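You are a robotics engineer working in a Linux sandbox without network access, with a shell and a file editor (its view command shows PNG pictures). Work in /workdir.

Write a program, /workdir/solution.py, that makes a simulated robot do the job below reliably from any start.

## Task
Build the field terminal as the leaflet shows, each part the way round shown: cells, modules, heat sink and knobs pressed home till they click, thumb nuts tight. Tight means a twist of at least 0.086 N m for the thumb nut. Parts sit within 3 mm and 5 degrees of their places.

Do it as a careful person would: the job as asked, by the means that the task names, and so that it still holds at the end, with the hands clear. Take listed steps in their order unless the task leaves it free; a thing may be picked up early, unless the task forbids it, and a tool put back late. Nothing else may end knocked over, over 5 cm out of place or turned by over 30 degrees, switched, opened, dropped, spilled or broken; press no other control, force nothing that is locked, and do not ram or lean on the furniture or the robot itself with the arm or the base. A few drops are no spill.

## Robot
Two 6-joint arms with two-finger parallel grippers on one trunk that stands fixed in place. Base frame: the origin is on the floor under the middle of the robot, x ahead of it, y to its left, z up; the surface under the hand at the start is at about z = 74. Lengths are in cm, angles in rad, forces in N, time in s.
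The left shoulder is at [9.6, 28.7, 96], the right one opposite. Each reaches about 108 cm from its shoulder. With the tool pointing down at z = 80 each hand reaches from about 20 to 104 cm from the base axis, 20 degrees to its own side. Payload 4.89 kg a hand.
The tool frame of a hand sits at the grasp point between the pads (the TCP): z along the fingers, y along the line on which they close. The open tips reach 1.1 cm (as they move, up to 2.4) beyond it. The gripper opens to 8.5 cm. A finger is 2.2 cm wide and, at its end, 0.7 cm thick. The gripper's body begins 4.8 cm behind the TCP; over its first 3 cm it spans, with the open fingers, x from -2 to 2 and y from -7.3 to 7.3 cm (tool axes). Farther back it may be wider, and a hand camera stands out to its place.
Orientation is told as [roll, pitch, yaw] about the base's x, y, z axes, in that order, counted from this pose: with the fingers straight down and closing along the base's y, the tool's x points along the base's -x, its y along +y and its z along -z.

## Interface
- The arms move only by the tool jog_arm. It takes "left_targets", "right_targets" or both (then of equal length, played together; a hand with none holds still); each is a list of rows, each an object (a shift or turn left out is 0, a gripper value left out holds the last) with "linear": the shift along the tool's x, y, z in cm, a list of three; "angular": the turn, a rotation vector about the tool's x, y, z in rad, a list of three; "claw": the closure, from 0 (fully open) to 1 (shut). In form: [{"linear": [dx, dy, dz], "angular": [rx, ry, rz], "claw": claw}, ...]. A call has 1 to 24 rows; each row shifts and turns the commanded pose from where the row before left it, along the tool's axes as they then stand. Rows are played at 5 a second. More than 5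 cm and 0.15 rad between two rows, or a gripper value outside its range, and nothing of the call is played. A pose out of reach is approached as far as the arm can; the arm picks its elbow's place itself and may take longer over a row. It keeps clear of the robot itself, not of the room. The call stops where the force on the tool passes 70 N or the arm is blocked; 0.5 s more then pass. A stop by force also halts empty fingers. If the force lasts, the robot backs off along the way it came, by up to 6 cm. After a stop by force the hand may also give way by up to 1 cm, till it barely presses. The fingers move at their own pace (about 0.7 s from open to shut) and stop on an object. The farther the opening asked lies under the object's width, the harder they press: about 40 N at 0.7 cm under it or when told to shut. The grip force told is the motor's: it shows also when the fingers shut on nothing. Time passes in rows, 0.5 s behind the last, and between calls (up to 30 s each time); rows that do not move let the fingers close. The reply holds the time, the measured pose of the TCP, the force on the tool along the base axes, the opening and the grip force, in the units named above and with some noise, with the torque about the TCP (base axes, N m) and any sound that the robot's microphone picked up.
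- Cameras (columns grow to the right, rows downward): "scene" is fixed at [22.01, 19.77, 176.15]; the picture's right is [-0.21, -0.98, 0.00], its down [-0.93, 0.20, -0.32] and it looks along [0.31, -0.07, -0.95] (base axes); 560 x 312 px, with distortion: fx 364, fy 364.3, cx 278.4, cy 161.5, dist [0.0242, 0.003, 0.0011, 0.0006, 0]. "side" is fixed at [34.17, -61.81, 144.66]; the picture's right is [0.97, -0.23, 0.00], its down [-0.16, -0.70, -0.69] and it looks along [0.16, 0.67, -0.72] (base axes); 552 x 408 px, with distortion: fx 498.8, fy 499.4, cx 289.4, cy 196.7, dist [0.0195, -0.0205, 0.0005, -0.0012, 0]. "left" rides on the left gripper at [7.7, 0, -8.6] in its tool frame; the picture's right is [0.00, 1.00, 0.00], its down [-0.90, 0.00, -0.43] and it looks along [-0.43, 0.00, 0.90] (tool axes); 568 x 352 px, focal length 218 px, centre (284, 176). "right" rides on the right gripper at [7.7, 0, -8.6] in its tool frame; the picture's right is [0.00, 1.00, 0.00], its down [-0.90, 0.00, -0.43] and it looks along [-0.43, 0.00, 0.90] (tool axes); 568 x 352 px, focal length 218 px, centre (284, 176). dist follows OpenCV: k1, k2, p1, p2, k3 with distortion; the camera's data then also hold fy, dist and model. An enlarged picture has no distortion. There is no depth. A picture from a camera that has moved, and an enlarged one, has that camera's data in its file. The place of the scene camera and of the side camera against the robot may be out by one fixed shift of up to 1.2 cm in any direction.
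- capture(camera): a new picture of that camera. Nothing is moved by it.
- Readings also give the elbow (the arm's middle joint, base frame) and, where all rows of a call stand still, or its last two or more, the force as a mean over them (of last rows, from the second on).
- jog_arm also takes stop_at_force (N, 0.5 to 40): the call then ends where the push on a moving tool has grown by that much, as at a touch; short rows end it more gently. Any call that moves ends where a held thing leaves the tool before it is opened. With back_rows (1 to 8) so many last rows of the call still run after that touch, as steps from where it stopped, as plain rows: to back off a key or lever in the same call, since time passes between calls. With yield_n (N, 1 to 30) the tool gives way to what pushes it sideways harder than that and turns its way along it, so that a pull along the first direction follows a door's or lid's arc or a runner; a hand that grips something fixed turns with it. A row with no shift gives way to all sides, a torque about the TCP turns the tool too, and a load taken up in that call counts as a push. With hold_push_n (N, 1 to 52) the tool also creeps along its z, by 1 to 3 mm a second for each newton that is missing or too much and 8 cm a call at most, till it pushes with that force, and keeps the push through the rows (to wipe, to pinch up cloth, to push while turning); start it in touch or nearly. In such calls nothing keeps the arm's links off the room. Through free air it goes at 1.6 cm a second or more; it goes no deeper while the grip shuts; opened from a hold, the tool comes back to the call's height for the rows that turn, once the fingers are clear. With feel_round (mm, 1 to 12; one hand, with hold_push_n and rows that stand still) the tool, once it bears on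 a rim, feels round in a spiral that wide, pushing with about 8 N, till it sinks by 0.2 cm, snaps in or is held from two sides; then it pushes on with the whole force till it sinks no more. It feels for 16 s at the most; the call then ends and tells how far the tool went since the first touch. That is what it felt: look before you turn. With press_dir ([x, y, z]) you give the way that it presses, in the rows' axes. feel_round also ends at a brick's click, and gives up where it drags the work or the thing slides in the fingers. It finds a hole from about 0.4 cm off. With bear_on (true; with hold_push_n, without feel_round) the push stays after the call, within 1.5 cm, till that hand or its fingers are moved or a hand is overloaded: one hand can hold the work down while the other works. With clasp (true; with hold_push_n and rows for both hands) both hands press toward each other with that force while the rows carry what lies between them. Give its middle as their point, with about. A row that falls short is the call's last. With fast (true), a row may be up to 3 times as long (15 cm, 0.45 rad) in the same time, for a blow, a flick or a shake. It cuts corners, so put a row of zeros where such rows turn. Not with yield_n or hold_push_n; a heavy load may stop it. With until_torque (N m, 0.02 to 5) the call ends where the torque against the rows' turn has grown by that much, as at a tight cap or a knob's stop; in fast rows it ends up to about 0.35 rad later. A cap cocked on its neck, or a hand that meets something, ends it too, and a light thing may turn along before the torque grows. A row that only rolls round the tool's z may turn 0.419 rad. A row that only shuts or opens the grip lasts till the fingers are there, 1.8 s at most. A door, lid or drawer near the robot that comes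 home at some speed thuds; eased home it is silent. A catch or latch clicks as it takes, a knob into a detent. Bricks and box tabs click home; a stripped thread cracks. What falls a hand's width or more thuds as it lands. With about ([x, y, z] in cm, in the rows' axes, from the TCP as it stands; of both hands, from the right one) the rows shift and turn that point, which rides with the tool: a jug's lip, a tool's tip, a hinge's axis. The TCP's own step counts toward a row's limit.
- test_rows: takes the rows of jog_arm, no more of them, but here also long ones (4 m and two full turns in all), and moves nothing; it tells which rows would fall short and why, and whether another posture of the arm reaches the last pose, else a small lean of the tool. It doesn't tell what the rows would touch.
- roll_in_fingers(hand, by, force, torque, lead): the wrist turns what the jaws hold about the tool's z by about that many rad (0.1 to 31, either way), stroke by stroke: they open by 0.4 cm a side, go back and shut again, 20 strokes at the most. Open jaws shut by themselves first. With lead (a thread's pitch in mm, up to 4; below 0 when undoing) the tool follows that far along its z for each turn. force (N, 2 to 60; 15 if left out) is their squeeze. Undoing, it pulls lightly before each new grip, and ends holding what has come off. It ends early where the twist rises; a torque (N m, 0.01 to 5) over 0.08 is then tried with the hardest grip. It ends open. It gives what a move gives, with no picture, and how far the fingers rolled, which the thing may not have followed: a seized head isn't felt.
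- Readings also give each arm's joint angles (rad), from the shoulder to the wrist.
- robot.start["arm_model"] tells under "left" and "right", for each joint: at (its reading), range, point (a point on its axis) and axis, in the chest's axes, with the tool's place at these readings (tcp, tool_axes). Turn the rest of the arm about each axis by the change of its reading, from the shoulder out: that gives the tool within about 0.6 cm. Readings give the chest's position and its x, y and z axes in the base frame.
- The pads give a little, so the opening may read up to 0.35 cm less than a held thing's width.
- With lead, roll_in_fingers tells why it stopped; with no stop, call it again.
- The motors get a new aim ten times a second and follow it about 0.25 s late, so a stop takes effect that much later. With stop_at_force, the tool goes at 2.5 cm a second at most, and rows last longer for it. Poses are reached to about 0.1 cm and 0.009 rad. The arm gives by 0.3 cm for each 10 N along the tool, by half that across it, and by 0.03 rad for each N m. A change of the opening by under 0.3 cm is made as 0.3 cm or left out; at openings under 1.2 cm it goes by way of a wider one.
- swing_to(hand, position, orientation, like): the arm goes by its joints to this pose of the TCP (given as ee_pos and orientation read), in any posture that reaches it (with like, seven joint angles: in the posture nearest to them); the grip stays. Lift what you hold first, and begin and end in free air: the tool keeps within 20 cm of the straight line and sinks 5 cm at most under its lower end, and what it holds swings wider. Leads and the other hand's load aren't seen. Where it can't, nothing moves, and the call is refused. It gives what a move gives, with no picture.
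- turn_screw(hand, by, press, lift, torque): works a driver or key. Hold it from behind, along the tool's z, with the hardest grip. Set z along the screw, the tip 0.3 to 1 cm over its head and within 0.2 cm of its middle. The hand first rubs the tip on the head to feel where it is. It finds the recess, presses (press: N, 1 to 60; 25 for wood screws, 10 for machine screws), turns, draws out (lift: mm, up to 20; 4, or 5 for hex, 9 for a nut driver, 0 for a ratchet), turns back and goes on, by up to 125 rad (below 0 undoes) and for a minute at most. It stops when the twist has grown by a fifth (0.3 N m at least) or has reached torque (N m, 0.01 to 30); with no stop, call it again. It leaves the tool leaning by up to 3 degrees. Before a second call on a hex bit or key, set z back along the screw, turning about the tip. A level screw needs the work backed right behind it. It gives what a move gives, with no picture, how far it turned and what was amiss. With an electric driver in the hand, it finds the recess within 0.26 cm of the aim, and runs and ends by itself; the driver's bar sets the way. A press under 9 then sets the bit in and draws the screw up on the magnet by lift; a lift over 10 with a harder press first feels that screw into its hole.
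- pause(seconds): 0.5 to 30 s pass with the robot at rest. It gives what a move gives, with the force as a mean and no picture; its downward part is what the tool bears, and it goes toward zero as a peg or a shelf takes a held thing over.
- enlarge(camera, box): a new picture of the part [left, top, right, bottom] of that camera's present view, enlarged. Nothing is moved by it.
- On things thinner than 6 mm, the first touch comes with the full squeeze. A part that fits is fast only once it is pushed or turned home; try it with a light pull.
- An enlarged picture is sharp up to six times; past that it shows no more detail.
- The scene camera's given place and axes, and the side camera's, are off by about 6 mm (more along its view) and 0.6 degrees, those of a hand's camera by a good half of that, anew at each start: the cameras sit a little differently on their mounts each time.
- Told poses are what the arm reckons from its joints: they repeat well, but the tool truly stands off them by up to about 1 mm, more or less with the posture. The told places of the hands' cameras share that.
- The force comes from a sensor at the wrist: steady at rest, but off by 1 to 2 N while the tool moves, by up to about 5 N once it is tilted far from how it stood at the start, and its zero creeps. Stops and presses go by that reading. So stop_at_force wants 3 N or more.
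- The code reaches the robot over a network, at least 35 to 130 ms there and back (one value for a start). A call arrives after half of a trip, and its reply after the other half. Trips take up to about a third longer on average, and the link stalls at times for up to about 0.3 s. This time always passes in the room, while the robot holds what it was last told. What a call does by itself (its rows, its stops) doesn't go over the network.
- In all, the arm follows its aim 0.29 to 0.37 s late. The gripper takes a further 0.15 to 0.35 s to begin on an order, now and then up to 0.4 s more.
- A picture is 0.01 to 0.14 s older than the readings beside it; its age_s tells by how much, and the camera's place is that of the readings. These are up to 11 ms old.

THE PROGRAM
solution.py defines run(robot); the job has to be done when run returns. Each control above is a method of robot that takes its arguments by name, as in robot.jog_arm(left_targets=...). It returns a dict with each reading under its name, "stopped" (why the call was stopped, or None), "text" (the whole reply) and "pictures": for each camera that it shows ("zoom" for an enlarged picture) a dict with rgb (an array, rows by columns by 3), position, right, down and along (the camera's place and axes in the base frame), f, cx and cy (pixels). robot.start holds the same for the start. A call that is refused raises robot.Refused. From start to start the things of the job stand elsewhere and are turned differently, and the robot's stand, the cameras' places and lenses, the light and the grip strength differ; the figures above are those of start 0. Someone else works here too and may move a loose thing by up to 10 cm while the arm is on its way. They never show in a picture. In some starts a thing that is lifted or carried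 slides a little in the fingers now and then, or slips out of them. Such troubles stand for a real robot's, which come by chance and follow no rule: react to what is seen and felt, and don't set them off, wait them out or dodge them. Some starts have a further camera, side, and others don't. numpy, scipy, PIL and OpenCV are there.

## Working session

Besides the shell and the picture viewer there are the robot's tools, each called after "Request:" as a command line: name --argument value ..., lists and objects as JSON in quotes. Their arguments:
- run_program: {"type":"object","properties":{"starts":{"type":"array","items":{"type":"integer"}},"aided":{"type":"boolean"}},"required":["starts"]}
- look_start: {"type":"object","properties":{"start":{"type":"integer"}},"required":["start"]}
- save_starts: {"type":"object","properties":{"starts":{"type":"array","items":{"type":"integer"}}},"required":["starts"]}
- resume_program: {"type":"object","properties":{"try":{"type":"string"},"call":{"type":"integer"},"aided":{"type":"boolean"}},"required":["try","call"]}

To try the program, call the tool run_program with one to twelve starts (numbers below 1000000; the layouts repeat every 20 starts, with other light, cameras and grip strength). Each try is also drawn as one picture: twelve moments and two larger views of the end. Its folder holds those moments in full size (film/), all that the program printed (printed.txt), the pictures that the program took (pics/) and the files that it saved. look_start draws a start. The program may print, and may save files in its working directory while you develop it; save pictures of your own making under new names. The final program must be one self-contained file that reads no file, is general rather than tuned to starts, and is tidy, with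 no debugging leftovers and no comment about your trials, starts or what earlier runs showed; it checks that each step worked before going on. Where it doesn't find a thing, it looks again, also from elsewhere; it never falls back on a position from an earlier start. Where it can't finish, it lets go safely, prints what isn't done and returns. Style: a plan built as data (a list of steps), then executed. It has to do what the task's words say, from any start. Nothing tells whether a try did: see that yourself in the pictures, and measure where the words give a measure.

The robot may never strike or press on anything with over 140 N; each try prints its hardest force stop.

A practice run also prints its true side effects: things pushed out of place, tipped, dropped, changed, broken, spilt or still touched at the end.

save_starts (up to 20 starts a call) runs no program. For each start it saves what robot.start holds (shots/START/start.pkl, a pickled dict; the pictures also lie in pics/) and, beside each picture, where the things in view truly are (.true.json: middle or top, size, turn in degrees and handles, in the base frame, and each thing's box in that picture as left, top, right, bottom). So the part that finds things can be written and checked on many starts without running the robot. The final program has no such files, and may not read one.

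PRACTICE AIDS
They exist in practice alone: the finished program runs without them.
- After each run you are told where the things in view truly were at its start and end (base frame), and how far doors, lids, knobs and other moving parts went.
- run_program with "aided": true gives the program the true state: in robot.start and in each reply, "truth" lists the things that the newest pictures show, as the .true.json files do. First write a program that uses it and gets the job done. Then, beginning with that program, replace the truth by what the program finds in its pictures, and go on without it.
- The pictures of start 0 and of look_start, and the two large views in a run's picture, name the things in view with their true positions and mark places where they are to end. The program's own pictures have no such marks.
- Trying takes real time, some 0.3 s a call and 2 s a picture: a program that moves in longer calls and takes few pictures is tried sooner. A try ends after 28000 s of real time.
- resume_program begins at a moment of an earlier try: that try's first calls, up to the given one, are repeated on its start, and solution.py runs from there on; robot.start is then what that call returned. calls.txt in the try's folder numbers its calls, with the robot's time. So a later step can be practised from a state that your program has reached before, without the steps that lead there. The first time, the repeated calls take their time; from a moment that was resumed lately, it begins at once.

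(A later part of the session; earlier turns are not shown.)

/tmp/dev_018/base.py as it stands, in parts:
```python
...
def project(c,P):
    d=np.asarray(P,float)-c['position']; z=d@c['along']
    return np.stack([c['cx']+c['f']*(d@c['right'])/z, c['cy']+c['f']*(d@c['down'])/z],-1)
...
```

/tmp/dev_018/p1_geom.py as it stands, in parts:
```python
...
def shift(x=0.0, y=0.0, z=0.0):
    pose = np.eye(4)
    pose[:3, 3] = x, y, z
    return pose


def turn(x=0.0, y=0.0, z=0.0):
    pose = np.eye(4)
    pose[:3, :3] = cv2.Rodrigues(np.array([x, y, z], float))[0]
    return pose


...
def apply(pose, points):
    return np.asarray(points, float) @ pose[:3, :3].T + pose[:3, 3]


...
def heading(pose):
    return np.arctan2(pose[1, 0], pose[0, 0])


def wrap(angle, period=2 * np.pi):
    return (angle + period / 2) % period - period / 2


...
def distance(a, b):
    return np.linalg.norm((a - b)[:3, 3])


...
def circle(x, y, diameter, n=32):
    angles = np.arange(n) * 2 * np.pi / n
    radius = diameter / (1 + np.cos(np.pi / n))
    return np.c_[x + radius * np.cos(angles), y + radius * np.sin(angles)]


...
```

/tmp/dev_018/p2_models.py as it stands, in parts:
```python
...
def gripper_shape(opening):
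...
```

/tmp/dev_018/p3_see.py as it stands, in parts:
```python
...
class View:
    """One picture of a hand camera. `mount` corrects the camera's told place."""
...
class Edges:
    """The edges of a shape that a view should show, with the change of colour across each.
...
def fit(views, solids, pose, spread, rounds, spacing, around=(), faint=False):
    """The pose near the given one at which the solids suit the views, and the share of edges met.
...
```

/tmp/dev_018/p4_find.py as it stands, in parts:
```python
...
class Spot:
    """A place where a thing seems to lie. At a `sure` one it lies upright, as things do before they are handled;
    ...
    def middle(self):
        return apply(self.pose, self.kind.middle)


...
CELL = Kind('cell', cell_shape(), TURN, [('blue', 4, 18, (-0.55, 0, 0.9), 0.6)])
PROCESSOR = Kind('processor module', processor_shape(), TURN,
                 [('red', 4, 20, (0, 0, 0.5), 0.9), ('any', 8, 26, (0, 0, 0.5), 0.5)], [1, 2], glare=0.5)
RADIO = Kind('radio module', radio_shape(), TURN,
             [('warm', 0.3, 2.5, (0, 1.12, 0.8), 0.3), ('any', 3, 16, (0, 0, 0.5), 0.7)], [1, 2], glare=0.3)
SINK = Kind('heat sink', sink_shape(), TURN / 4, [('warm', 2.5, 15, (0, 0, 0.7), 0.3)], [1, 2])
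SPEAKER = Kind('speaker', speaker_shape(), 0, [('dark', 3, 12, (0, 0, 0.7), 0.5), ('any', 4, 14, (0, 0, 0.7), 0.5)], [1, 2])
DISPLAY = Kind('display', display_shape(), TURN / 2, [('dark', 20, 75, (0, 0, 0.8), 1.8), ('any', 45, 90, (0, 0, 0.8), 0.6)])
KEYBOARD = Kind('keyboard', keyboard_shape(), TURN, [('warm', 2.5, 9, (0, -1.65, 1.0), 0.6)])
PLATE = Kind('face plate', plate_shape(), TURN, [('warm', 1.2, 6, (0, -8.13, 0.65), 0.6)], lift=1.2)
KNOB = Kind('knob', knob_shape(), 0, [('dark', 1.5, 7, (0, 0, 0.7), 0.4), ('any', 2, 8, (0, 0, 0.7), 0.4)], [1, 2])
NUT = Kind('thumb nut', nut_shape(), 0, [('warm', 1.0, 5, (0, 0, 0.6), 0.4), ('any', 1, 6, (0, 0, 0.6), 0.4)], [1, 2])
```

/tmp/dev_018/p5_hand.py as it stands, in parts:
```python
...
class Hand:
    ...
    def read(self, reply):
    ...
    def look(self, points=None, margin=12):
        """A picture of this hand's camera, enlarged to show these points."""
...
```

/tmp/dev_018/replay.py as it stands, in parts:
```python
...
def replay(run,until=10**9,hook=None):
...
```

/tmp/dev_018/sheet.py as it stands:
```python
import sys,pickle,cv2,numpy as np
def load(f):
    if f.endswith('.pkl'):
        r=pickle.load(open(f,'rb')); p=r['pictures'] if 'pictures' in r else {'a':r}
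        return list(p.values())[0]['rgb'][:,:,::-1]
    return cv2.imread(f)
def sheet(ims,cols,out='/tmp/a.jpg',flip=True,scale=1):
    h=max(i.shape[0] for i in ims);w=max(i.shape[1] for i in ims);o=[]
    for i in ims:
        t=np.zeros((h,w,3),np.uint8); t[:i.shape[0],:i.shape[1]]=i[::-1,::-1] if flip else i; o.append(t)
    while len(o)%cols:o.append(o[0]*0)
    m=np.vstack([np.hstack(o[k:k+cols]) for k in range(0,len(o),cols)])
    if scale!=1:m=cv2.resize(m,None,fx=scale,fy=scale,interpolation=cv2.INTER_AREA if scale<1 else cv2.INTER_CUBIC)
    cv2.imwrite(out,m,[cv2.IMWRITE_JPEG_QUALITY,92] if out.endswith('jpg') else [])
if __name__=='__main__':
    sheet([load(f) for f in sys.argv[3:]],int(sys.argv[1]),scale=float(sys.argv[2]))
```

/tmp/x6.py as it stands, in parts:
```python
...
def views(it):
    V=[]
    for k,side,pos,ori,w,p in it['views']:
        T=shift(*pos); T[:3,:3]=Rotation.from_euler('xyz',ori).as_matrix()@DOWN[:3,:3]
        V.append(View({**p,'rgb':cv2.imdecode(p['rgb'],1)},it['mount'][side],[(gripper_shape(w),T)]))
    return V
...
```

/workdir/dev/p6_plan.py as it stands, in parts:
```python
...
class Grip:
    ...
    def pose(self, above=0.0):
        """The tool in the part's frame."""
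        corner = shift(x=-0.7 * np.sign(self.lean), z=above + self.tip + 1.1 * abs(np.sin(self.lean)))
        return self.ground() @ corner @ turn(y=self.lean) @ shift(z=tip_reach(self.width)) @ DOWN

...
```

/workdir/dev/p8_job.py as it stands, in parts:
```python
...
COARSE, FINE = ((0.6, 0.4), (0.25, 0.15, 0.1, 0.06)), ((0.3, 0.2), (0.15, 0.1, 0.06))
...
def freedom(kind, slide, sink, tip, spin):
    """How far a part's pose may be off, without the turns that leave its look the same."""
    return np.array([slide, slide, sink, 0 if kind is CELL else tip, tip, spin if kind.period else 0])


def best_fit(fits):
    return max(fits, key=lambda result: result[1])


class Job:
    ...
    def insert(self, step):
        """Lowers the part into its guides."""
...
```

```bash
cd /workdir; sed -n 329,385p dev/p8_job.py; grep -h "close look" runs/018_*/notes.txt | awk '{print $NF}' | sort -n | awk '{a[int($1*10)]++} END{for(k=0;k<=10;k++)print k/10,a[k]}'; grep "at grasp" runs/018_*/notes.txt | awk '$NF<0.6' | cut -c1-160
```

```text
    def grasp(self, spot, grip, views, barred):
        """Comes down round the part and, if it is still there, shuts the fingers on it."""
        hand, bench, kind = self.hand, self.bench, spot.kind
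        opening, tool = self.opening_for(spot, grip), spot.pose @ grip.pose()
        self.go(spot.pose @ grip.pose(7), opening)
        if not (hand.feel(spot.pose @ grip.pose(1.5), rest=2) and hand.feel(raised(tool, (hand.aim - hand.pose)[2, 3]), rest=2)):
            note('  touched on the way down', (hand.pose - tool)[:3, 3])
            if spot.sure or distance(hand.pose, tool) > 0.6:
                barred.append(grip)
                self.lift()
                return False
            hand.move(raised(hand.aim, 0.1))
        view = hand.look(kind.corners(spot.pose, 0.5))
        slack = freedom(kind, 0.3, 0, 0, 0.05) if spot.sure else freedom(kind, 0.3, 0.3, 0.1, 0.1)
        pose, there = fit([view], kind.solids, spot.pose, slack, FINE, 0.1, bench.scene(), faint=not spot.sure)
        if views:
            pose = fit(views + [view], kind.solids, spot.pose, freedom(kind, 1, 0.1, 0, 0.2), FINE[1:], 0.1)[0]
        note('  at grasp', six(inv(spot.pose) @ pose), there, 'tool', (hand.pose - tool)[:3, 3])
        if there > (0.5 if spot.sure else 0.35):
            hand.fingers(max(grip.width - 1.0, 0.0))
            hand.load = Load(kind, grip, inv(hand.pose) @ pose, tries=2 if grip.fits and (spot.sure or kind.large) else 0)
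            note('  shut', hand.opening, hand.squeeze, hand.force)
            if hand.holding() and (spot.sure or self.comes_free(spot)):
                bench.take_away(spot)
                self.measure_load()
                return True
            hand.load = None
            hand.fingers(opening)
            barred.append(grip)
        self.lift()
        return False

    def comes_free(self, spot):
        """Lifts a part that lay by the case a little, and sets it back if the case comes along."""
        hand, bench, start = self.hand, self.bench, self.hand.aim
        if box_gap(spot.middle, bench.case, CASE.look.bounds) > spot.kind.look.radius + 1:
            return True
        if not hand.play(hand.line(start, raised(start, 1.2), 0.4), rest=2):
            return False
        views, spread = [self.case_view()], (0.5, 0.5, 0.5, 0.08, 0.08, 0.05)
        pose, share = best_fit(fit(views, bench.built, raised(bench.case, rise), spread, COARSE, 0.2) for rise in (0, 1.0))
        note('  lifted', six(inv(bench.case) @ pose), share)
        if share < 0.4 or apply(pose @ inv(bench.case), start[:3, 3])[2] < start[2, 3] + 0.6:
            return True
        hand.feel(start)
        return False

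    def measure_load(self, margin=0.7):
        """Updates the pose of the part between the fingers, in which it may have slid.
        Returns the view, or None if that doesn't show the part."""
        hand, kind, scene = self.hand, self.hand.load.kind, self.bench.scene()
        pose = hand.part()
        view = hand.look(kind.corners(pose, margin))

        def fitted(guess, *spread):
            return fit([view], kind.solids, guess, freedom(kind, *spread), FINE, 0.08, scene)

0 
0.1 1
0.2 3
0.3 4
0.4 11
0.5 12
0.6 14
0.7 20
0.8 15
0.9 130
1 46
runs/018_start20/notes.txt:[122 201s]   at grasp [ 0.    0.02  0.01 -0.    0.   -0.  ] 0.84 tool [ 0.05  0.01 -0.01]
runs/018_start20/notes.txt:[162 275s]   at grasp [-0.    0.01 -0.08  0.    0.    0.  ] 0.97 tool [ 0.04 -0.01 -0.02]
runs/018_start20/notes.txt:[191 332s]   at grasp [ 0.01 -0.07  0.01 -0.    0.    0.  ] 0.97 tool [ 0.07  0.01 -0.01]
runs/018_start20/notes.txt:[223 396s]   at grasp [-0.   -0.01  0.03 -0.   -0.   -0.  ] 0.97 tool [-0.06 -0.05  0.02]
runs/018_start20/notes.txt:[254 451s]   at grasp [-0.    0.02  0.09  0.    0.   -0.  ] 0.89 tool [ 0.04 -0.01  0.01]
runs/018_start20/notes.txt:[280 505s]   at grasp [ 0.    0.    0.02 -0.    0.    0.  ] 0.89 tool [ 0.09 -0.15 -0.02]
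runs/018_start20/notes.txt:[368 666s]   at grasp [ 0.01 -0.03  0.   -0.    0.    0.  ] 0.74 tool [ 0.1  -0.06 -0.02]
runs/018_start20/notes.txt:[394 710s]   at grasp [-0.05 -0.05 -0.03 -0.    0.    0.  ] 0.99 tool [ 0.01 -0.05  0.02]
runs/018_start20/notes.txt:[423 754s]   at grasp [ 0.02 -0.05 -0.02 -0.   -0.    0.  ] 0.98 tool [-0.08  0.04  0.05]
runs/018_start20/notes.txt:[497 1029s]   at grasp [ 0.   -0.05 -0.    0.    0.   -0.  ] 0.9 tool [-0.01  0.05  0.04]
runs/018_start20/notes.txt:[583 1478s]   at grasp [-0.01 -0.07  0.02  0.    0.   -0.  ] 0.86 tool [-0.02  0.01  0.01]
runs/018_start21/notes.txt:[93 150s]   at grasp [-0.01 -0.    0.04  0.   -0.    0.  ] 0.84 tool [ 0.01  0.05 -0.03]
runs/018_start21/notes.txt:[123 204s]   at grasp [ 0.01  0.01 -0.06  0.   -0.    0.  ] 0.9 tool [-0.01  0.06  0.02]
runs/018_start21/notes.txt:[139 242s]   at grasp [ 0.    0.01 -0.03  0.   -0.   -0.  ] 0.87 tool [-0.03 -0.06  0.02]
runs/018_start21/notes.txt:[168 296s]   at grasp [-0.    0.   -0.01 -0.   -0.   -0.  ] 0.96 tool [-0.    0.05  0.03]
runs/018_start21/notes.txt:[197 350s]   at grasp [-0.    0.01  0.   -0.   -0.    0.  ] 0.96 tool [-0.04 -0.02 -0.06]
runs/018_start21/notes.txt:[225 398s]   at grasp [-0.    0.01  0.02  0.   -0.   -0.  ] 0.95 tool [-0.01  0.08  0.01]
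runs/018_start23/notes.txt:[92 152s]   at grasp [-0.02  0.    0.01 -0.    0.   -0.  ] 0.95 tool [ 0.15  0.05 -0.02]
runs/018_start23/notes.txt:[121 208s]   at grasp [-0.  0.  0. -0. -0.  0.] 0.94 tool [0.12 0.   0.02]
runs/018_start23/notes.txt:[155 276s]   at grasp [-0.   -0.01  0.03  0.    0.    0.  ] 0.97 tool [-0.19  0.04 -0.01]
runs/018_start23/notes.txt:[184 334s]   at grasp [-0.   -0.01  0.01  0.   -0.    0.  ] 0.96 tool [-0.13  0.    0.03]
runs/018_start23/notes.txt:[223 410s]   at grasp [ 0.  0. -0.  0.  0. -0.] 0.95 tool [ 0.03  0.07 -0.01]
runs/018_start23/notes.txt:[242 449s]   at grasp [-0.   -0.01  0.01 -0.   -0.   -0.  ] 0.96 tool [ 0.05  0.02 -0.01]
runs/018_start23/notes.txt:[269 494s]   at grasp [-0.01 -0.    0.04 -0.    0.    0.  ] 0.87 tool [-0.03  0.02  0.02]
runs/018_start23/notes.txt:[298 546s]   at grasp [-0.   -0.01 -0.03 -0.   -0.   -0.  ] 1.0 tool [ 0.04 -0.06 -0.01]
runs/018_start23/notes.txt:[328 601s]   at grasp [ 0.    0.03 -0.03  0.    0.    0.  ] 0.96 tool [ 0.04 -0.03  0.05]
runs/018_start23/notes.txt:[357 657s]   at grasp [ 0.    0.01  0.02 -0.    0.   -0.  ] 0.73 tool [0.01 0.04 0.04]
runs/018_start23/notes.txt:[383 700s]   at grasp [ 0.    0.01 -0.01  0.   -0.    0.  ] 0.99 tool [-0.06  0.08  0.05]
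runs/018_start23/notes.txt:[421 760s]   at grasp [-0.01 -0.    0.03 -0.   -0.    0.  ] 0.99 tool [-0.02  0.03  0.06]
runs/018_start23/notes.txt:[450 808s]   at grasp [-0.   -0.    0.02 -0.    0.   -0.  ] 0.79 tool [-0.04 -0.04  0.02]
runs/018_start23/notes.txt:[488 1016s]   at grasp [-0.    0.06  0.04 -0.    0.   -0.  ] 0.8 tool [ 0.06  0.02 -0.01]
runs/018_start23/notes.txt:[529 1231s]   at grasp [ 0.   -0.01  0.    0.    0.    0.  ] 0.83 tool [ 0.03 -0.01 -0.04]
runs/018_start23/notes.txt:[568 1441s]   at grasp [-0.    0.02  0.02 -0.    0.   -0.  ] 0.84 tool [-0.02  0.    0.03]
runs/018_start24/notes.txt:[91 146s]   at grasp [-0.    0.    0.01  0.    0.   -0.  ] 0.99 tool [0.12 0.06 0.01]
runs/018_start24/notes.txt:[123 205s]   at grasp [0.   0.02 0.02 0.   0.   0.  ] 0.91 tool [-0.05  0.04  0.06]
runs/018_start24/notes.txt:[156 267s]   at grasp [ 0.   -0.04 -0.   -0.    0.   -0.  ] 0.95 tool [ 0.02 -0.02  0.04]
runs/018_start24/notes.txt:[218 389s]   at grasp [ 0.    0.01 -0.01  0.    0.    0.  ] 0.98 tool [-0.   -0.05  0.08]
runs/018_start24/notes.txt:[247 441s]   at grasp [-0.   -0.01  0.01 -0.   -0.    0.  ] 0.99 tool [-0.03  0.04  0.01]
runs/018_start24/notes.txt:[275 486s]   at grasp [-0.    0.    0.06 -0.    0.    0.  ] 0.91 tool [ 0.    0.02 -0.02]
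runs/018_start24/notes.txt:[303 534s]   at grasp [-0.   -0.   -0.02 -0.   -0.    0.  ] 1.0 tool [-0.03  0.06  0.05]
runs/018_start24/notes.txt:[331 582s]   at grasp [ 0.   -0.02 -0.02 -0.   -0.   -0.  ] 0.97 tool [0.   0.06 0.01]
runs/018_start24/notes.txt:[361 638s]   at grasp [ 0.02 -0.03  0.02  0.    0.    0.  ] 0.76 tool [0.13 0.01 0.08]
runs/018_start24/notes.txt:[391 691s]   at grasp [-0.   -0.03  0.04 -0.    0.   -0.  ] 0.99 tool [-0.02 -0.1  -0.01]
runs/018_start24/notes.txt:[430 755s]   at grasp [-0. -0.  0. -0. -0. -0.] 0.98 tool [-0.02 -0.01  0.01]
runs/018_start24/notes.txt:[497 1010s]   at grasp [-0.01 -0.01  0.04  0.    0.    0.  ] 0.84 tool [-0.04 -0.06  0.02]
runs/018_start24/notes.txt:[537 1222s]   at grasp [ 0.   -0.01  0.03  0.   -0.   -0.  ] 0.83 tool [-0.06 -0.1   0.03]
runs/018_start24/notes.txt:[579 1446s]   at grasp [ 0.01 -0.    0.01 -0.    0.    0.  ] 0.87 tool [ 0.05  0.01 -0.03]
runs/018_start25/notes.txt:[103 158s]   at grasp [ 0.01 -0.    0.01 -0.    0.   -0.  ] 0.84 tool [ 0.08 -0.01  0.01]
runs/018_start25/notes.txt:[130 203s]   at grasp [-0.   -0.02  0.05 -0.   -0.    0.  ] 0.9 tool [ 0.04 -0.06  0.02]
runs/018_start25/notes.txt:[159 256s]   at grasp [ 0.    0.01 -0.03 -0.    0.    0.  ] 0.91 tool [-0.    0.    0.01]
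runs/018_start25/notes.txt:[186 304s]   at grasp [-0.    0.03 -0.07 -0.    0.    0.01] 0.96 tool [ 0.03 -0.02  0.02]
runs/018_start25/notes.txt:[216 359s]   at grasp [-0.   -0.    0.05  0.    0.   -0.  ] 0.97 tool [0.03 0.04 0.05]
runs/018_start25/notes.txt:[256 429s]   at grasp [-0.01 -0.    0.05 -0.   -0.    0.  ] 0.88 tool [-0.07 -0.14  0.06]
runs/018_start25/notes.txt:[287 486s]   at grasp [-0.01 -0.01 -0.01 -0.   -0.    0.  ] 1.0 tool [-0.01  0.07  0.04]
runs/018_start25/notes.txt:[317 538s]   at grasp [-0.01  0.   -0.05 -0.   -0.   -0.  ] 0.98 tool [-0.04  0.01 -0.02]
runs/018_start25/notes.txt:[347 594s]   at grasp [ 0.02  0.01  0.05  0.    0.   -0.  ] 0.7 tool [ 0.17  0.03 -0.09]
runs/018_start25/notes.txt:[375 642s]   at grasp [-0.   -0.01  0.04 -0.   -0.    0.  ] 0.98 tool [-0.08 -0.05  0.01]
runs/018_start25/notes.txt:[404 689s]   at grasp [-0.   -0.    0.07 -0.   -0.   -0.  ] 0.99 tool [-0.03 -0.08  0.02]
runs/018_start25/notes.txt:[432 734s]   at grasp [-0.   -0.01  0.03 -0.    0.   -0.  ] 0.7 tool [-0.04 -0.07 -0.09]
runs/018_start25/notes.txt:[474 958s]   at grasp [ 0.    0.01  0.04 -0.    0.    0.  ] 0.74 tool [-0.11  0.06  0.03]
runs/018_start25/notes.txt:[558 1392s]   at grasp [0.02 0.02 0.05 0.   0.   0.  ] 0.78 tool [ 0.04 -0.05  0.02]
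runs/018_start27/notes.txt:[92 144s]   at grasp [-0.01 -0.    0.04 -0.   -0.   -0.  ] 0.98 tool [0.12 0.12 0.01]
runs/018_start27/notes.txt:[121 196s]   at grasp [ 0.01 -0.    0.03 -0.   -0.   -0.  ] 0.93 tool [ 0.16  0.1  -0.01]
runs/018_start27/notes.txt:[193 332s]   at grasp [-0.   -0.    0.04  0.   -0.   -0.  ] 0.93 tool [ 0.11 -0.04 -0.01]
runs/018_start27/notes.txt:[210 369s]   at grasp [-0.15 -0.07 -0.06  0.   -0.02 -0.  ] 0.94 tool [0.13 0.05 0.11]
runs/018_start27/notes.txt:[228 408s]   at grasp [0.   0.02 0.01 0.   0.   0.  ] 0.91 tool [ 0.01 -0.   -0.03]
runs/018_start27/notes.txt:[256 458s]   at grasp [-0. -0. -0.  0.  0. -0.] 0.31 tool [-0.06  0.01  0.05]
runs/018_start27/notes.txt:[267 472s]   at grasp [-0.    0.    0.01  0.   -0.   -0.  ] 0.92 tool [-0.04  0.04 -0.04]
runs/018_start27/notes.txt:[409 716s]   at grasp [-0.03 -0.01 -0.   -0.    0.   -0.  ] 0.73 tool [0.15 0.   0.04]
runs/018_start27/notes.txt:[437 765s]   at grasp [-0.   -0.   -0.02 -0.   -0.   -0.  ] 0.98 tool [ 0.05 -0.12 -0.01]
runs/018_start27/notes.txt:[467 821s]   at grasp [-0.   -0.01  0.02 -0.   -0.   -0.  ] 0.72 tool [ 0.1   0.05 -0.08]
runs/018_start27/notes.txt:[495 869s]   at grasp [-0.    0.    0.03 -0.   -0.    0.  ] 0.97 tool [-0.05  0.04 -0.02]
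runs/018_start27/notes.txt:[530 920s]   at grasp [-0.    0.    0.05 -0.   -0.   -0.  ] 0.99 tool [-0.01 -0.18 -0.02]
runs/018_start27/notes.txt:[567 978s]   at grasp [ 0.    0.01  0.06  0.   -0.    0.  ] 0.7 tool [0.02 0.01 0.03]
runs/018_start27/notes.txt:[609 1190s]   at grasp [-0.01 -0.03  0.02 -0.    0.    0.  ] 0.78 tool [-0.05 -0.1  -0.01]
runs/018_start27/notes.txt:[650 1417s]   at grasp [ 0.01 -0.01  0.01 -0.   -0.   -0.  ] 0.8 tool [-0.06  0.01  0.06]
runs/018_start27/notes.txt:[692 1638s]   at grasp [ 0.01  0.01  0.02  0.   -0.   -0.  ] 0.77 tool [-0.04 -0.02  0.05]
runs/018_start27/notes.txt:[710 1672s]   at grasp [-0.   -0.04  0.01  0.    0.   -0.  ] 0.68 tool [-0.02 -0.02 -0.02]
runs/018_start29/notes.txt:[92 148s]   at grasp [-0.02 -0.   -0.01 -0.    0.   -0.  ] 0.99 tool [0.18 0.06 0.05]
runs/018_start29/notes.txt:[122 206s]   at grasp [ 0.   -0.01 -0.02  0.    0.    0.  ] 0.98 tool [-0.06 -0.01  0.01]
runs/018_start29/notes.txt:[191 330s]   at grasp [ 0.   -0.02 -0.02  0.    0.   -0.  ] 0.96 tool [-0.05 -0.05  0.01]
runs/018_start29/notes.txt:[218 380s]   at grasp [-0.    0.01  0.02  0.   -0.    0.  ] 0.97 tool [-0.04 -0.    0.07]
runs/018_start29/notes.txt:[246 424s]   at grasp [-0.01 -0.   -0.04 -0.   -0.   -0.  ] 0.89 tool [-0.09  0.01 -0.07]
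runs/018_start29/notes.txt:[263 460s]   at grasp [-0.01  0.   -0.   -0.   -0.   -0.  ] 0.9 tool [-0.   -0.03  0.05]
runs/018_start29/notes.txt:[293 514s]   at grasp [ 0.    0.04 -0.01  0.   -0.   -0.  ] 0.74 tool [ 0.01  0.03 -0.05]
runs/018_start29/notes.txt:[321 563s]   at grasp [ 0.    0.03 -0.02  0.   -0.    0.  ] 0.97 tool [0.02 0.04 0.05]
runs/018_start29/notes.txt:[349 616s]   at grasp [ 0.03 -0.03  0.04  0.    0.   -0.  ] 0.72 tool [-0.02  0.01 -0.01]
runs/018_start29/notes.txt:[379 673s]   at grasp [-0.    0.02 -0.03  0.    0.   -0.  ] 0.98 tool [-0.03 -0.02 -0.08]
runs/018_start29/notes.txt:[410 726s]   at grasp [ 0.   -0.01  0.02 -0.   -0.   -0.  ] 0.99 tool [ 0.12 -0.04  0.07]
runs/018_start29/notes.txt:[438 771s]   at grasp [-0.   -0.01  0.04 -0.    0.    0.  ] 0.83 tool [ 0.04  0.01 -0.05]
runs/018_start29/notes.txt:[478 987s]   at grasp [-0.    0.01 -0.01 -0.    0.    0.  ] 0.81 tool [ 0.02 -0.09 -0.03]
runs/018_start29/notes.txt:[555 1420s]   at grasp [-0.   -0.02  0.03 -0.    0.   -0.  ] 0.81 tool [ 0.04 -0.01 -0.02]
runs/018_start30/notes.txt:[98 162s]   at grasp [ 0.   -0.   -0.01  0.   -0.    0.  ] 0.76 tool [ 0.08 -0.04 -0.01]
runs/018_start30/notes.txt:[130 223s]   at grasp [-0.   -0.01 -0.03  0.    0.    0.  ] 0.86 tool [ 0.15 -0.09 -0.02]
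runs/018_start30/notes.txt:[162 284s]   at grasp [-0.   -0.02  0.05 -0.    0.    0.  ] 0.96 tool [0.05 0.01 0.02]
runs/018_start30/notes.txt:[190 336s]   at grasp [ 0.    0.   -0.02 -0.    0.    0.  ] 0.96 tool [-0.03  0.07  0.01]
runs/018_start30/notes.txt:[222 403s]   at grasp [-0.    0.01  0.04  0.   -0.    0.  ] 1.0 tool [0.04 0.02 0.04]
runs/018_start30/notes.txt:[272 490s]   at grasp [-0.   -0.01  0.01  0.   -0.    0.  ] 0.88 tool [ 0.03  0.05 -0.02]
runs/018_start30/notes.txt:[304 544s]   at grasp [-0.01  0.    0.    0.   -0.    0.  ] 1.0 tool [0.   0.05 0.06]
runs/018_start30/notes.txt:[333 594s]   at grasp [ 0.    0.01 -0.02  0.    0.   -0.  ] 0.97 tool [ 0.03 -0.03 -0.03]
runs/018_start30/notes.txt:[362 650s]   at grasp [ 0.    0.01  0.03  0.    0.   -0.  ] 0.8 tool [ 0.02 -0.03  0.02]
runs/018_start30/notes.txt:[391 705s]   at grasp [ 0.   -0.01 -0.05 -0.    0.   -0.  ] 0.96 tool [ 0.07 -0.04  0.02]
runs/018_start30/notes.txt:[423 761s]   at grasp [ 0.    0.    0.02  0.   -0.   -0.  ] 0.98 tool [-0.   -0.01  0.02]
runs/018_start30/notes.txt:[452 808s]   at grasp [ 0.   -0.01 -0.08 -0.   -0.   -0.  ] 0.82 tool [ 0.   -0.04 -0.04]
runs/018_start30/notes.txt:[492 1020s]   at grasp [ 0.   -0.    0.04  0.    0.    0.  ] 0.79 tool [-0.05 -0.01  0.04]
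runs/018_start30/notes.txt:[532 1230s]   at grasp [-0.01  0.02  0.06 -0.    0.   -0.  ] 0.79 tool [-0.07  0.03  0.06]
runs/018_start30/notes.txt:[570 1436s]   at grasp [-0.    0.    0.11  0.    0.    0.  ] 0.87 tool [-0.03 -0.04  0.05]
runs/018_start31/notes.txt:[121 202s]   at grasp [ 0.   -0.01  0.02 -0.   -0.    0.  ] 0.89 tool [ 0.06  0.02 -0.06]
runs/018_start31/notes.txt:[149 255s]   at grasp [-0.    0.01  0.06 -0.    0.    0.  ] 0.97 tool [ 0.03 -0.   -0.03]
runs/018_start31/notes.txt:[185 325s]   at grasp [-0.    0.    0.01  0.   -0.    0.  ] 0.97 tool [-0.   -0.05  0.03]
runs/018_start31/notes.txt:[213 378s]   at grasp [-0.01  0.02  0.01  0.    0.   -0.  ] 0.94 tool [ 0.1   0.02 -0.02]
runs/018_start31/notes.txt:[241 427s]   at grasp [ 0.    0.    0.04 -0.    0.    0.  ] 0.91 tool [-0.01  0.02  0.06]
runs/018_start31/notes.txt:[271 482s]   at grasp [-0.01  0.01 -0.02  0.   -0.    0.  ] 1.0 tool [ 0.06 -0.   -0.03]
runs/018_start31/notes.txt:[299 532s]   at grasp [-0.   -0.   -0.04 -0.    0.    0.  ] 0.96 tool [ 0.06  0.04 -0.02]
runs/018_start31/notes.txt:[332 597s]   at grasp [ 0.01 -0.01  0.01 -0.    0.    0.  ] 0.82 tool [0.02 0.12 0.03]
runs/018_start31/notes.txt:[360 648s]   at grasp [-0.    0.01  0.03  0.   -0.    0.  ] 0.98 tool [ 0.05 -0.02 -0.01]
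runs/018_start31/notes.txt:[396 706s]   at grasp [-0.    0.01  0.01  0.   -0.    0.  ] 0.99 tool [ 0.04 -0.04  0.03]
runs/018_start31/notes.txt:[428 760s]   at grasp [-0.01 -0.01 -0.01  0.   -0.    0.  ] 0.95 tool [ 0.04  0.   -0.02]
runs/018_start31/notes.txt:[507 1187s]   at grasp [ 0.   -0.    0.01 -0.    0.    0.  ] 0.93 tool [ 0.11 -0.01  0.05]
runs/018_start31/notes.txt:[548 1406s]   at grasp [ 0.01 -0.    0.06  0.    0.   -0.  ] 0.94 tool [-0.1   0.01  0.06]
runs/018_start32/notes.txt:[92 151s]   at grasp [ 0.01  0.   -0.02 -0.    0.   -0.  ] 0.78 tool [ 0.08  0.03 -0.03]
runs/018_start32/notes.txt:[183 324s]   at grasp [ 0.   -0.   -0.01 -0.    0.   -0.  ] 0.98 tool [0.07 0.02 0.03]
runs/018_start32/notes.txt:[212 385s]   at grasp [-0.01  0.03  0.12  0.   -0.   -0.  ] 0.99 tool [ 0.03 -0.02 -0.04]
runs/018_start32/notes.txt:[241 434s]   at grasp [ 0.03  0.    0.05  0.    0.   -0.  ] 0.89 tool [-0.01  0.1   0.01]
runs/018_start32/notes.txt:[269 482s]   at grasp [-0.   -0.01  0.02 -0.    0.   -0.  ] 1.0 tool [-0.   -0.07  0.05]
runs/018_start32/notes.txt:[298 536s]   at grasp [ 0.   -0.   -0.06  0.    0.   -0.  ] 0.97 tool [ 0.04 -0.07  0.05]
runs/018_start32/notes.txt:[329 596s]   at grasp [ 0.01  0.01  0.04  0.    0.   -0.  ] 0.76 tool [ 0.02  0.03 -0.01]
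runs/018_start32/notes.txt:[356 644s]   at grasp [ 0.  0.  0.  0. -0. -0.] 0.99 tool [-0.02 -0.02 -0.03]
runs/018_start32/notes.txt:[387 696s]   at grasp [-0.01  0.01  0.07  0.    0.    0.  ] 0.98 tool [ 0.01 -0.01 -0.02]
runs/018_start32/notes.txt:[427 762s]   at grasp [ 0.    0.02  0.03 -0.    0.   -0.  ] 0.82 tool [0.06 0.03 0.04]
runs/018_start32/notes.txt:[468 979s]   at grasp [ 0.    0.03  0.04 -0.    0.    0.  ] 0.84 tool [-0.02  0.08  0.03]
runs/018_start32/notes.txt:[506 1189s]   at grasp [ 0.03  0.    0.05  0.    0.   -0.  ] 0.78 tool [ 0.05 -0.07  0.01]
runs/018_start32/notes.txt:[545 1402s]   at grasp [-0.    0.01  0.06  0.    0.   -0.  ] 0.81 tool [-0.03 -0.01  0.07]
runs/018_start33/notes.txt:[92 152s]   at grasp [ 0.01 -0.01  0.06 -0.    0.   -0.  ] 0.89 tool [ 0.05 -0.02 -0.03]
runs/018_start33/notes.txt:[125 215s]   at grasp [-0.   -0.01  0.04  0.   -0.    0.  ] 0.89 tool [0.06 0.01 0.02]
runs/018_start33/notes.txt:[153 269s]   at grasp [-0.    0.03  0.04 -0.    0.   -0.  ] 0.92 tool [ 0.07  0.01 -0.01]
runs/018_start33/notes.txt:[180 323s]   at grasp [-0.   -0.03 -0.04  0.   -0.   -0.  ] 0.91 tool [ 0.12  0.07 -0.02]
runs/018_start33/notes.txt:[207 377s]   at grasp [-0.   -0.    0.01 -0.    0.   -0.  ] 0.95 tool [0.1  0.04 0.02]
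runs/018_start33/notes.txt:[264 479s]   at grasp [ 0.01 -0.02  0.02  0.   -0.    0.01] 0.9 tool [-0.06  0.05 -0.01]
runs/018_start33/notes.txt:[295 533s]   at grasp [-0.    0.02  0.03  0.    0.    0.  ] 1.0 tool [ 0.05  0.04 -0.06]
runs/018_start33/notes.txt:[357 655s]   at grasp [-0.   -0.01  0.01 -0.   -0.   -0.  ] 0.79 tool [ 0.05 -0.01  0.01]
runs/018_start33/notes.txt:[383 701s]   at grasp [-0.01  0.01 -0.02  0.   -0.    0.  ] 0.99 tool [-0.03 -0.02 -0.05]
runs/018_start33/notes.txt:[411 748s]   at grasp [ 0.    0.    0.01  0.   -0.   -0.  ] 0.98 tool [ 0.09 -0.03 -0.01]
runs/018_start33/notes.txt:[439 795s]   at grasp [ 0.03  0.03 -0.02 -0.    0.   -0.  ] 0.78 tool [0.05 0.04 0.02]
runs/018_start33/notes.txt:[478 1016s]   at grasp [ 0.   -0.03 -0.03 -0.    0.    0.  ] 0.78 tool [-0.06 -0.15 -0.06]
runs/018_start33/notes.txt:[518 1237s]   at grasp [-0.   -0.01  0.02 -0.    0.   -0.  ] 0.86 tool [ 0.03 -0.17  0.01]
runs/018_start33/notes.txt:[558 1457s]   at grasp [ 0.    0.03  0.06  0.    0.   -0.  ] 0.83 tool [-0.03 -0.15  0.05]
runs/018_start34/notes.txt:[91 146s]   at grasp [-0.01  0.   -0.05  0.   -0.   -0.  ] 0.99 tool [ 0.12 -0.04 -0.02]
runs/018_start34/notes.txt:[130 226s]   at grasp [-0.    0.    0.04 -0.    0.   -0.  ] 0.02 tool [ 0.14  0.01 -0.03]
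runs/018_start34/notes.txt:[141 240s]   at grasp [-0.    0.    0.08 -0.    0.    0.  ] 0.95 tool [ 0.06  0.01 -0.03]
runs/018_start34/notes.txt:[171 297s]   at grasp [ 0.    0.   -0.07  0.   -0.   -0.  ] 0.97 tool [ 0.01 -0.05  0.03]
runs/018_start34/notes.txt:[201 353s]   at grasp [ 0.    0.   -0.04  0.    0.   -0.  ] 0.97 tool [-0.   -0.   -0.01]
runs/018_start34/notes.txt:[231 414s]   at grasp [ 0.    0.    0.07 -0.   -0.    0.  ] 0.98 tool [0.09 0.05 0.09]
runs/018_start34/notes.txt:[259 461s]   at grasp [-0.   -0.    0.03 -0.    0.   -0.  ] 1.0 tool [-0.1   0.07  0.04]
runs/018_start34/notes.txt:[311 545s]   at grasp [ 0.   -0.01  0.07  0.    0.   -0.  ] 0.91 tool [-0.03 -0.01  0.04]
runs/018_start34/notes.txt:[342 598s]   at grasp [-0.01 -0.    0.01 -0.   -0.    0.  ] 0.99 tool [ 0.07 -0.05 -0.08]
runs/018_start34/notes.txt:[371 648s]   at grasp [-0.    0.   -0.02  0.    0.   -0.  ] 0.96 tool [ 0.07 -0.02  0.03]
runs/018_start34/notes.txt:[389 681s]   at grasp [-0.    0.01 -0.    0.    0.    0.  ] 0.96 tool [-0.07  0.03  0.01]
runs/018_start34/notes.txt:[419 737s]   at grasp [-0.01  0.01  0.02 -0.   -0.    0.  ] 0.83 tool [ 0.12  0.01 -0.03]
runs/018_start34/notes.txt:[477 830s]   at grasp [-0.    0.    0.01  0.   -0.    0.  ] 0.99 tool [ 0.06 -0.01  0.02]
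runs/018_start34/notes.txt:[505 871s]   at grasp [ 0.    0.01 -0.03  0.    0.   -0.  ] 0.94 tool [ 0.03 -0.06  0.04]
runs/018_start34/notes.txt:[585 1286s]   at grasp [-0.04 -0.02  0.04  0.   -0.    0.  ] 0.93 tool [ 0.01 -0.03  0.07]
runs/018_start34/notes.txt:[624 1493s]   at grasp [-0.02  0.03  0.   -0.    0.    0.  ] 0.9 tool [-0.09 -0.13 -0.01]
```

```bash
cd /workdir; cat > /tmp/x7.py <<'E'
import sys,pickle,numpy as np
sys.path.insert(0,'/workdir/dev'); from replay import replay
out=[]
for run in sys.argv[2:]:
    def hook(G,F,J,L):
        Job=G['Job']; old=Job.confirm; Hand=G['Hand']; look=Hand.look; views=[]; sight=G['Kind'].sightings; S=[]
        def lk(s,*a,**k):
            v=look(s,*a,**k); views.append(v); return v
        def sg(s,*a,**k):
            r=sight(s,*a,**k); S[:]=r; return r
        Hand.look=lk; G['Kind'].sightings=sg
        def confirm(s,spot):
            views.clear(); r=old(s,spot)
            dump=lambda v:dict(rgb=L[v.n-1][2]['pictures'],mount=v.mount.copy(),opening=v.opening,tool=s.hand.pose.copy(),n=v.n)
            tr=[t for v in views for t in L[v.n-1][2].get('truth',[])]
            out.append(dict(run=run,kind=spot.kind.name,pose=spot.pose,score=spot.score,views=[dump(v) for v in views],seen=[(x.score,x.pose) for x in S],res=r[0] and r[0].pose,truth=L[views[0].n-1][2].get('truth')))
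            return r
        Job.confirm=confirm
    replay(run,hook=hook); print(run,len(out),flush=True)
pickle.dump(out,open(sys.argv[1],'wb'))
E
(OMP_NUM_THREADS=1 timeout 560 python3 /tmp/x7.py /tmp/c1.pkl 018_start20 018_start21 018_start23 018_start24 018_start25 018_start27 > /tmp/c1.log 2>&1 &) ; OMP_NUM_THREADS=1 timeout 560 python3 /tmp/x7.py /tmp/c2.pkl 018_start29 018_start30 018_start31 018_start32 018_start33 018_start34; sleep 5; cat /tmp/c1.log; cat dev/lib.py | head -40
```

```text
The terminal is built.
018_start29 18
The terminal is built.
018_start30 35
The terminal is built.
018_start31 50
The terminal is built.
018_start32 65
The terminal is built.
018_start33 83
The terminal is built.
018_start34 104
The terminal is built.
018_start20 17
Stopped: no display could be picked up.
Not done: display, keyboard, face plate, knob 1, knob 2, thumb nut 1, thumb nut 2, thumb nut 3, thumb nut 4
018_start21 44
The terminal is built.
018_start23 61
The terminal is built.
018_start24 77
The terminal is built.
018_start25 95
The terminal is built.
018_start27 124
import pickle,glob,os
_d=os.path.dirname(os.path.abspath(__file__))
for _f in sorted(glob.glob(_d+'/p[1-4]_*.py')): exec(compile(open(_f).read(),_f,'exec'))
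np.set_printoptions(precision=3,suppress=True,linewidth=170)
from sheet import sheet
def pic(f): return list(pickle.load(open(f,'rb'))['pictures'].values())[0]
def draw(view,solids,pose,spacing=0.1,around=(),s=1):
    e=Edges(view,solids,pose,spacing,around); im=cv2.resize(view.rgb[:,:,::-1],None,fx=s,fy=s,interpolation=cv2.INTER_CUBIC)
    for p in view.project(apply(pose,e.points)): cv2.circle(im,tuple(np.round(((p+.5)*s-.5)*16).astype(int)),10,(255,0,255),-1,cv2.LINE_AA,4)
    return im
def fit_shape(build,P,free,pics,pose,mount=None,reaches=(.25,.15,.1,.06,.04,.04),spacing=.12,pose_sp=(1,1,1e-4,1e-4,1e-4,.2),psp=.15,m0=np.zeros(6)):
    "refines shape parameters, the pose and (if not given) the camera mount"
    P=dict(P); m=m0 if mount is None else np.array(mount); P0=dict(P)
    for reach in reaches:
        S=build(P); V=np.vstack([s.corners for s in S]); dV=[]
        for k in free: dV.append((np.vstack([s.corners for s in build({**P,k:P[k]+1e-3})])-V)/1e-3)
        dV=np.array(dV).reshape(len(free),len(V),3); off=np.cumsum([0]+[len(s.corners) for s in S])
        E=np.vstack([s.edges[:,:2]+o for s,o in zip(S,off) if s.traced]); A,Bv=V[E[:,0]],V[E[:,1]]-V[E[:,0]]
        rows=[];rs=[];ws=[]
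        for pc in pics:
            v=View(pc,twist(m)); g=Edges(v,S,pose,spacing)
            if not len(g.points): continue
            T=inv(v.pose)@pose; g.search(T,reach); r=g.misses(T); pts=g.points.copy()
            t=np.clip(((pts[:,None]-A)*Bv).sum(2)/(Bv*Bv).sum(1),0,1); d=np.linalg.norm(A+t[...,None]*Bv-pts[:,None],axis=2); e=d.argmin(1); t=t[np.arange(len(e)),e][:,None]
            J=[]
            for i in range(6): J.append((g.misses(T@twist(1e-4*np.eye(6)[i]))-r)/1e-4)
            for i in range(6): J.append((g.misses(inv(v.told@twist(m+1e-4*np.eye(6)[i]))@pose)-r)/1e-4)
            for dv in dV:
                g.points=pts+1e-4*(dv[E[e,0]]*(1-t)+dv[E[e,1]]*t); J.append((g.misses(T)-r)/1e-4)
            rows.append(np.array(J).T);rs.append(r);ws.append(g.weight)
        J,r,w=np.vstack(rows),np.concatenate(rs),np.concatenate(ws)
        sp=np.r_[pose_sp,[.5,.5,.5,.01,.01,.01] if mount is None else [1e-5]*6,[psp]*len(free)]
        cur=np.r_[np.zeros(6),m if mount is None else np.zeros(6),[P[k]-P0[k] for k in free]]; st=np.zeros(len(sp))
        for width in np.linspace(.8,.25,8)*reach:
            mi=r+J@st; tr=w/(1+(mi/max(width,.015))**2)**2/.03**2
            N=J.T@(J*tr[:,None])+np.diag(sp**-2.); st-=np.linalg.solve(N,J.T@(tr*mi)+(cur+st)/sp**2)
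        pose=pose@twist(st[:6]); m=m+st[6:12]
        for k,d in zip(free,st[12:]): P[k]+=d
    sd=np.sqrt(np.diag(np.linalg.inv(N)))
    print('inl',np.mean((np.abs(mi)<.025)&(w>.2)).round(2),'mad',np.median(np.abs(mi[w>.2])).round(4),'mount',m,'pose',pose[:3,3],np.degrees(heading(pose)).round(2))
```

```bash
cd /workdir; cat > /tmp/x8.py <<'E'
import sys,pickle,time; sys.path.insert(0,'/workdir/dev')
import glob
for f in sorted(glob.glob('/workdir/dev/p[1-8]_*.py')): exec(compile(open(f).read(),f,'exec'))
np.set_printoptions(precision=2,suppress=True,linewidth=170)
C=pickle.load(open('/tmp/c1.pkl','rb'))+pickle.load(open('/tmp/c2.pkl','rb'))
K={k.name:k for k in (CELL,PROCESSOR,RADIO,SINK,SPEAKER,DISPLAY,KEYBOARD,PLATE,KNOB,NUT)}
def view(d):
    p=dict(list(d['rgb'].values())[0]); p['rgb']=cv2.imdecode(p['rgb'],1); return View(p,d['mount'],[(gripper_shape(d['opening']),d['tool'])])
E
cat > /tmp/x9.py <<'E'
exec(open('/tmp/x8.py').read())
c=C[0]; print([ (t) for t in c['truth']][:3])
print(sorted({t.get('name') for c in C for t in c['truth']}))
E
python3 /tmp/x9.py | cut -c1-1500
```

```text
[{'name': 'terminal case', 'centre': [58.5, 5.5, 76.6], 'size': [13.1, 17.5, 5.1], 'yaw': -90.0, 'tilt': 0, 'foot_top_z': [74.0, 79.1]}, {'name': 'round speaker', 'centre': [46.9, -14.9, 74.6], 'size': [2.6, 2.6, 1.3], 'yaw': -105.0, 'tilt': 0, 'foot_top_z': [74.0, 75.3]}, {'name': 'keyboard unit', 'centre': [61.6, -11.0, 74.5], 'size': [10.8, 5.4, 1.1], 'yaw': -99.0, 'tilt': 0, 'foot_top_z': [74.0, 75.1]}]
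['battery cell', 'cell cradle', 'display unit', 'encoder knob', 'face plate', 'heat sink', 'keyboard unit', 'panel rest', 'processor module', 'radio module', 'round speaker', 'terminal case', 'thumb nut']
```

```bash
cd /workdir; cat > /tmp/x9.py <<'E'
exec(open('/tmp/x8.py').read())
T={'cell':'battery cell','display':'display unit','knob':'encoder knob','keyboard':'keyboard unit','speaker':'round speaker'}
def fit_upright(view, kind, guesses):
    def fitted(guess, rounds=COARSE):
        return fit([view], kind.solids, guess, freedom(kind, 1, 0, 0, 0.2), rounds, 0.1)
    best = best_fit(fitted(guess, rounds) for guess in guesses for rounds in (COARSE, FINE[1:]))
    for step in (0.17 * kind.look.radius, 0.1 * kind.look.radius):
        if best[1] < 0.9:
            best = best_fit([best] + [fitted(best[0] @ shift(*step * way), FINE) for way in np.vstack([np.eye(2), -np.eye(2)])])
    return best
R=[]
for i,c in enumerate(C):
    if i%2!=int(sys.argv[1]): continue
    kind=K[c['kind']]; pose=c['pose']
    near=[Spot(kind,p,s) for s,p in c['seen'] if s>.55 and distance(p,pose)<12]
    near.sort(key=lambda seen: 0.3 * (distance(seen.pose, pose) > 3) - seen.score)
    v=view(c['views'][1]); 
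    near=[s for s in near if np.linalg.norm(v.project(s.middle[None])[0]-v.size/2)<60]
    seen=near[0].pose if near else pose
    def turned(p):
        return p @ turn(z=kind.period * round(wrap(heading(pose) - heading(p)) / kind.period)) if kind.period else shift(*p[:3,3])
    g=[turned(seen)]+([pose] if 0.05<distance(seen,pose)<3 else [])
    if kind is RADIO: g+=[x@shift(y=2.3)@turn(z=np.pi) for x in g]
    t0=time.time(); p,s=fit_upright(v,kind,g); dt=time.time()-t0
    tr=[np.array(t['centre']) for t in c['truth'] if t['name']==T.get(kind.name,kind.name)]
    err=lambda p:min([np.linalg.norm((apply(p,kind.middle)-t)[:2]) for t in tr]+[9]) if p is not None else -1
    R.append((kind.name,s,err(p),dt))
    if s<0.8 and kind is not PLATE or err(p)>.25 or s<.7: print(i,c['run'][-2:],c['views'][0]['n'],kind.name,len(near),'share %.2f err %.2f | old %.2f exp %.2f'%(s,err(p),err(c['res']),err(pose)))
for k in K: 
    a=np.array([r[1:] for r in R if r[0]==k]); print(k,len(a),np.percentile(a[:,0],(0,25,50)),np.percentile(a[:,1],(50,90)),a[:,2].max().round(1))
E
OMP_NUM_THREADS=1 python3 /tmp/x9.py 0 > /tmp/o0 & OMP_NUM_THREADS=1 python3 /tmp/x9.py 1 > /tmp/o1; wait; cat /tmp/o0 /tmp/o1
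```

```text
78 25 95 radio module 0 share 0.00 err 7.79 | old 0.07 exp 7.79
84 25 240 heat sink 1 share 0.69 err 0.02 | old -1.00 exp 0.10
128 29 183 cell 0 share 0.17 err 6.44 | old 0.04 exp 6.24
148 30 256 heat sink 1 share 0.73 err 0.12 | old -1.00 exp 0.20
cell 14 [0.17 0.97 0.98] [0.08 0.11] 0.1
processor module 8 [0.93 0.95 0.95] [0.06 0.11] 0.1
radio module 6 [0.   0.97 0.99] [0.07 3.99] 0.1
heat sink 13 [0.69 0.86 0.93] [0.11 0.13] 0.3
speaker 10 [0.99 1.   1.  ] [0.08 0.11] 0.1
display 18 [0.99 1.   1.  ] [0.12 0.14] 0.1
keyboard 4 [0.98 0.98 0.98] [0.09 0.18] 0.2
face plate 7 [0.74 0.77 0.8 ] [0.08 0.12] 0.7
knob 11 [0.99 0.99 1.  ] [0.08 0.12] 0.0
thumb nut 23 [0.9  0.93 0.95] [0.08 0.11] 0.1
85 25 250 heat sink 1 share 0.72 err 0.02 | old 0.03 exp 0.06
107 27 323 heat sink 1 share 0.79 err 0.49 | old -1.00 exp 0.18
147 30 246 heat sink 1 share 0.69 err 0.11 | old -1.00 exp 0.23
149 30 266 heat sink 1 share 0.67 err 0.12 | old 0.12 exp 0.20
cell 15 [0.93 0.97 0.98] [0.06 0.12] 0.1
processor module 8 [0.93 0.94 0.96] [0.08 0.09] 0.1
radio module 8 [0.93 0.96 0.98] [0.07 0.1 ] 0.1
heat sink 18 [0.67 0.85 0.91] [0.11 0.14] 0.4
speaker 6 [1. 1. 1.] [0.09 0.12] 0.0
display 13 [0.99 1.   1.  ] [0.14 0.17] 0.1
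keyboard 8 [0.98 0.98 0.98] [0.07 0.12] 0.2
face plate 4 [0.77 0.77 0.78] [0.13 0.16] 0.7
knob 11 [0.99 0.99 1.  ] [0.08 0.17] 0.0
thumb nut 23 [0.88 0.93 0.96] [0.08 0.12] 0.1
```

```bash
cd /workdir; sed -i 's/(0.17 \* kind.look.radius, 0.1 \* kind.look.radius)/(0.25 * kind.look.radius, 0.12 * kind.look.radius)/' /tmp/x9.py; cat >> /tmp/x9.py <<'E'
E
python3 - <<'E'
s=open('/tmp/x9.py').read()
s=s.replace("    R.append(","""    if i in (84,107,149,148):
        e=Edges(v,kind.solids,p,0.1); im=v.rgb[:,:,::-1].copy()
        for q in v.project(apply(p,e.points)): cv2.circle(im,tuple(np.round(q*16).astype(int)),12,(255,0,255),-1,cv2.LINE_AA,4)
        cv2.imwrite(f'/tmp/k{i}.png',np.hstack([v.rgb[:,:,::-1],im]))
    R.append(""",1)
open('/tmp/x9.py','w').write(s)
E
OMP_NUM_THREADS=1 python3 /tmp/x9.py 0 > /tmp/o0 & OMP_NUM_THREADS=1 python3 /tmp/x9.py 1 > /tmp/o1; wait; grep -h -E "share|heat|display" /tmp/o0 /tmp/o1; python3 -c "
import cv2,numpy as np
ims=[cv2.imread(f'/tmp/k{i}.png') for i in (84,107,149)]; print([i.shape for i in ims]); w=min(i.shape[1] for i in ims)
cv2.imwrite('/tmp/a.jpg',np.vstack([i[:,:w] for i in ims]))"
```

```text
78 25 95 radio module 0 share 0.00 err 7.79 | old 0.07 exp 7.79
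84 25 240 heat sink 1 share 0.69 err 0.02 | old -1.00 exp 0.10
128 29 183 cell 0 share 0.16 err 6.44 | old 0.04 exp 6.24
148 30 256 heat sink 1 share 0.73 err 0.12 | old -1.00 exp 0.20
heat sink 13 [0.69 0.86 0.93] [0.11 0.13] 0.4
display 18 [0.99 1.   1.  ] [0.12 0.14] 0.1
85 25 250 heat sink 1 share 0.72 err 0.02 | old 0.03 exp 0.06
107 27 323 heat sink 1 share 0.80 err 0.45 | old -1.00 exp 0.18
147 30 246 heat sink 1 share 0.58 err 0.46 | old -1.00 exp 0.23
149 30 266 heat sink 1 share 0.69 err 0.12 | old 0.12 exp 0.20
heat sink 18 [0.58 0.85 0.91] [0.11 0.24] 0.4
display 13 [0.99 1.   1.  ] [0.14 0.17] 0.1
[(352, 1136, 3), (352, 1136, 3), (352, 1136, 3)]
```

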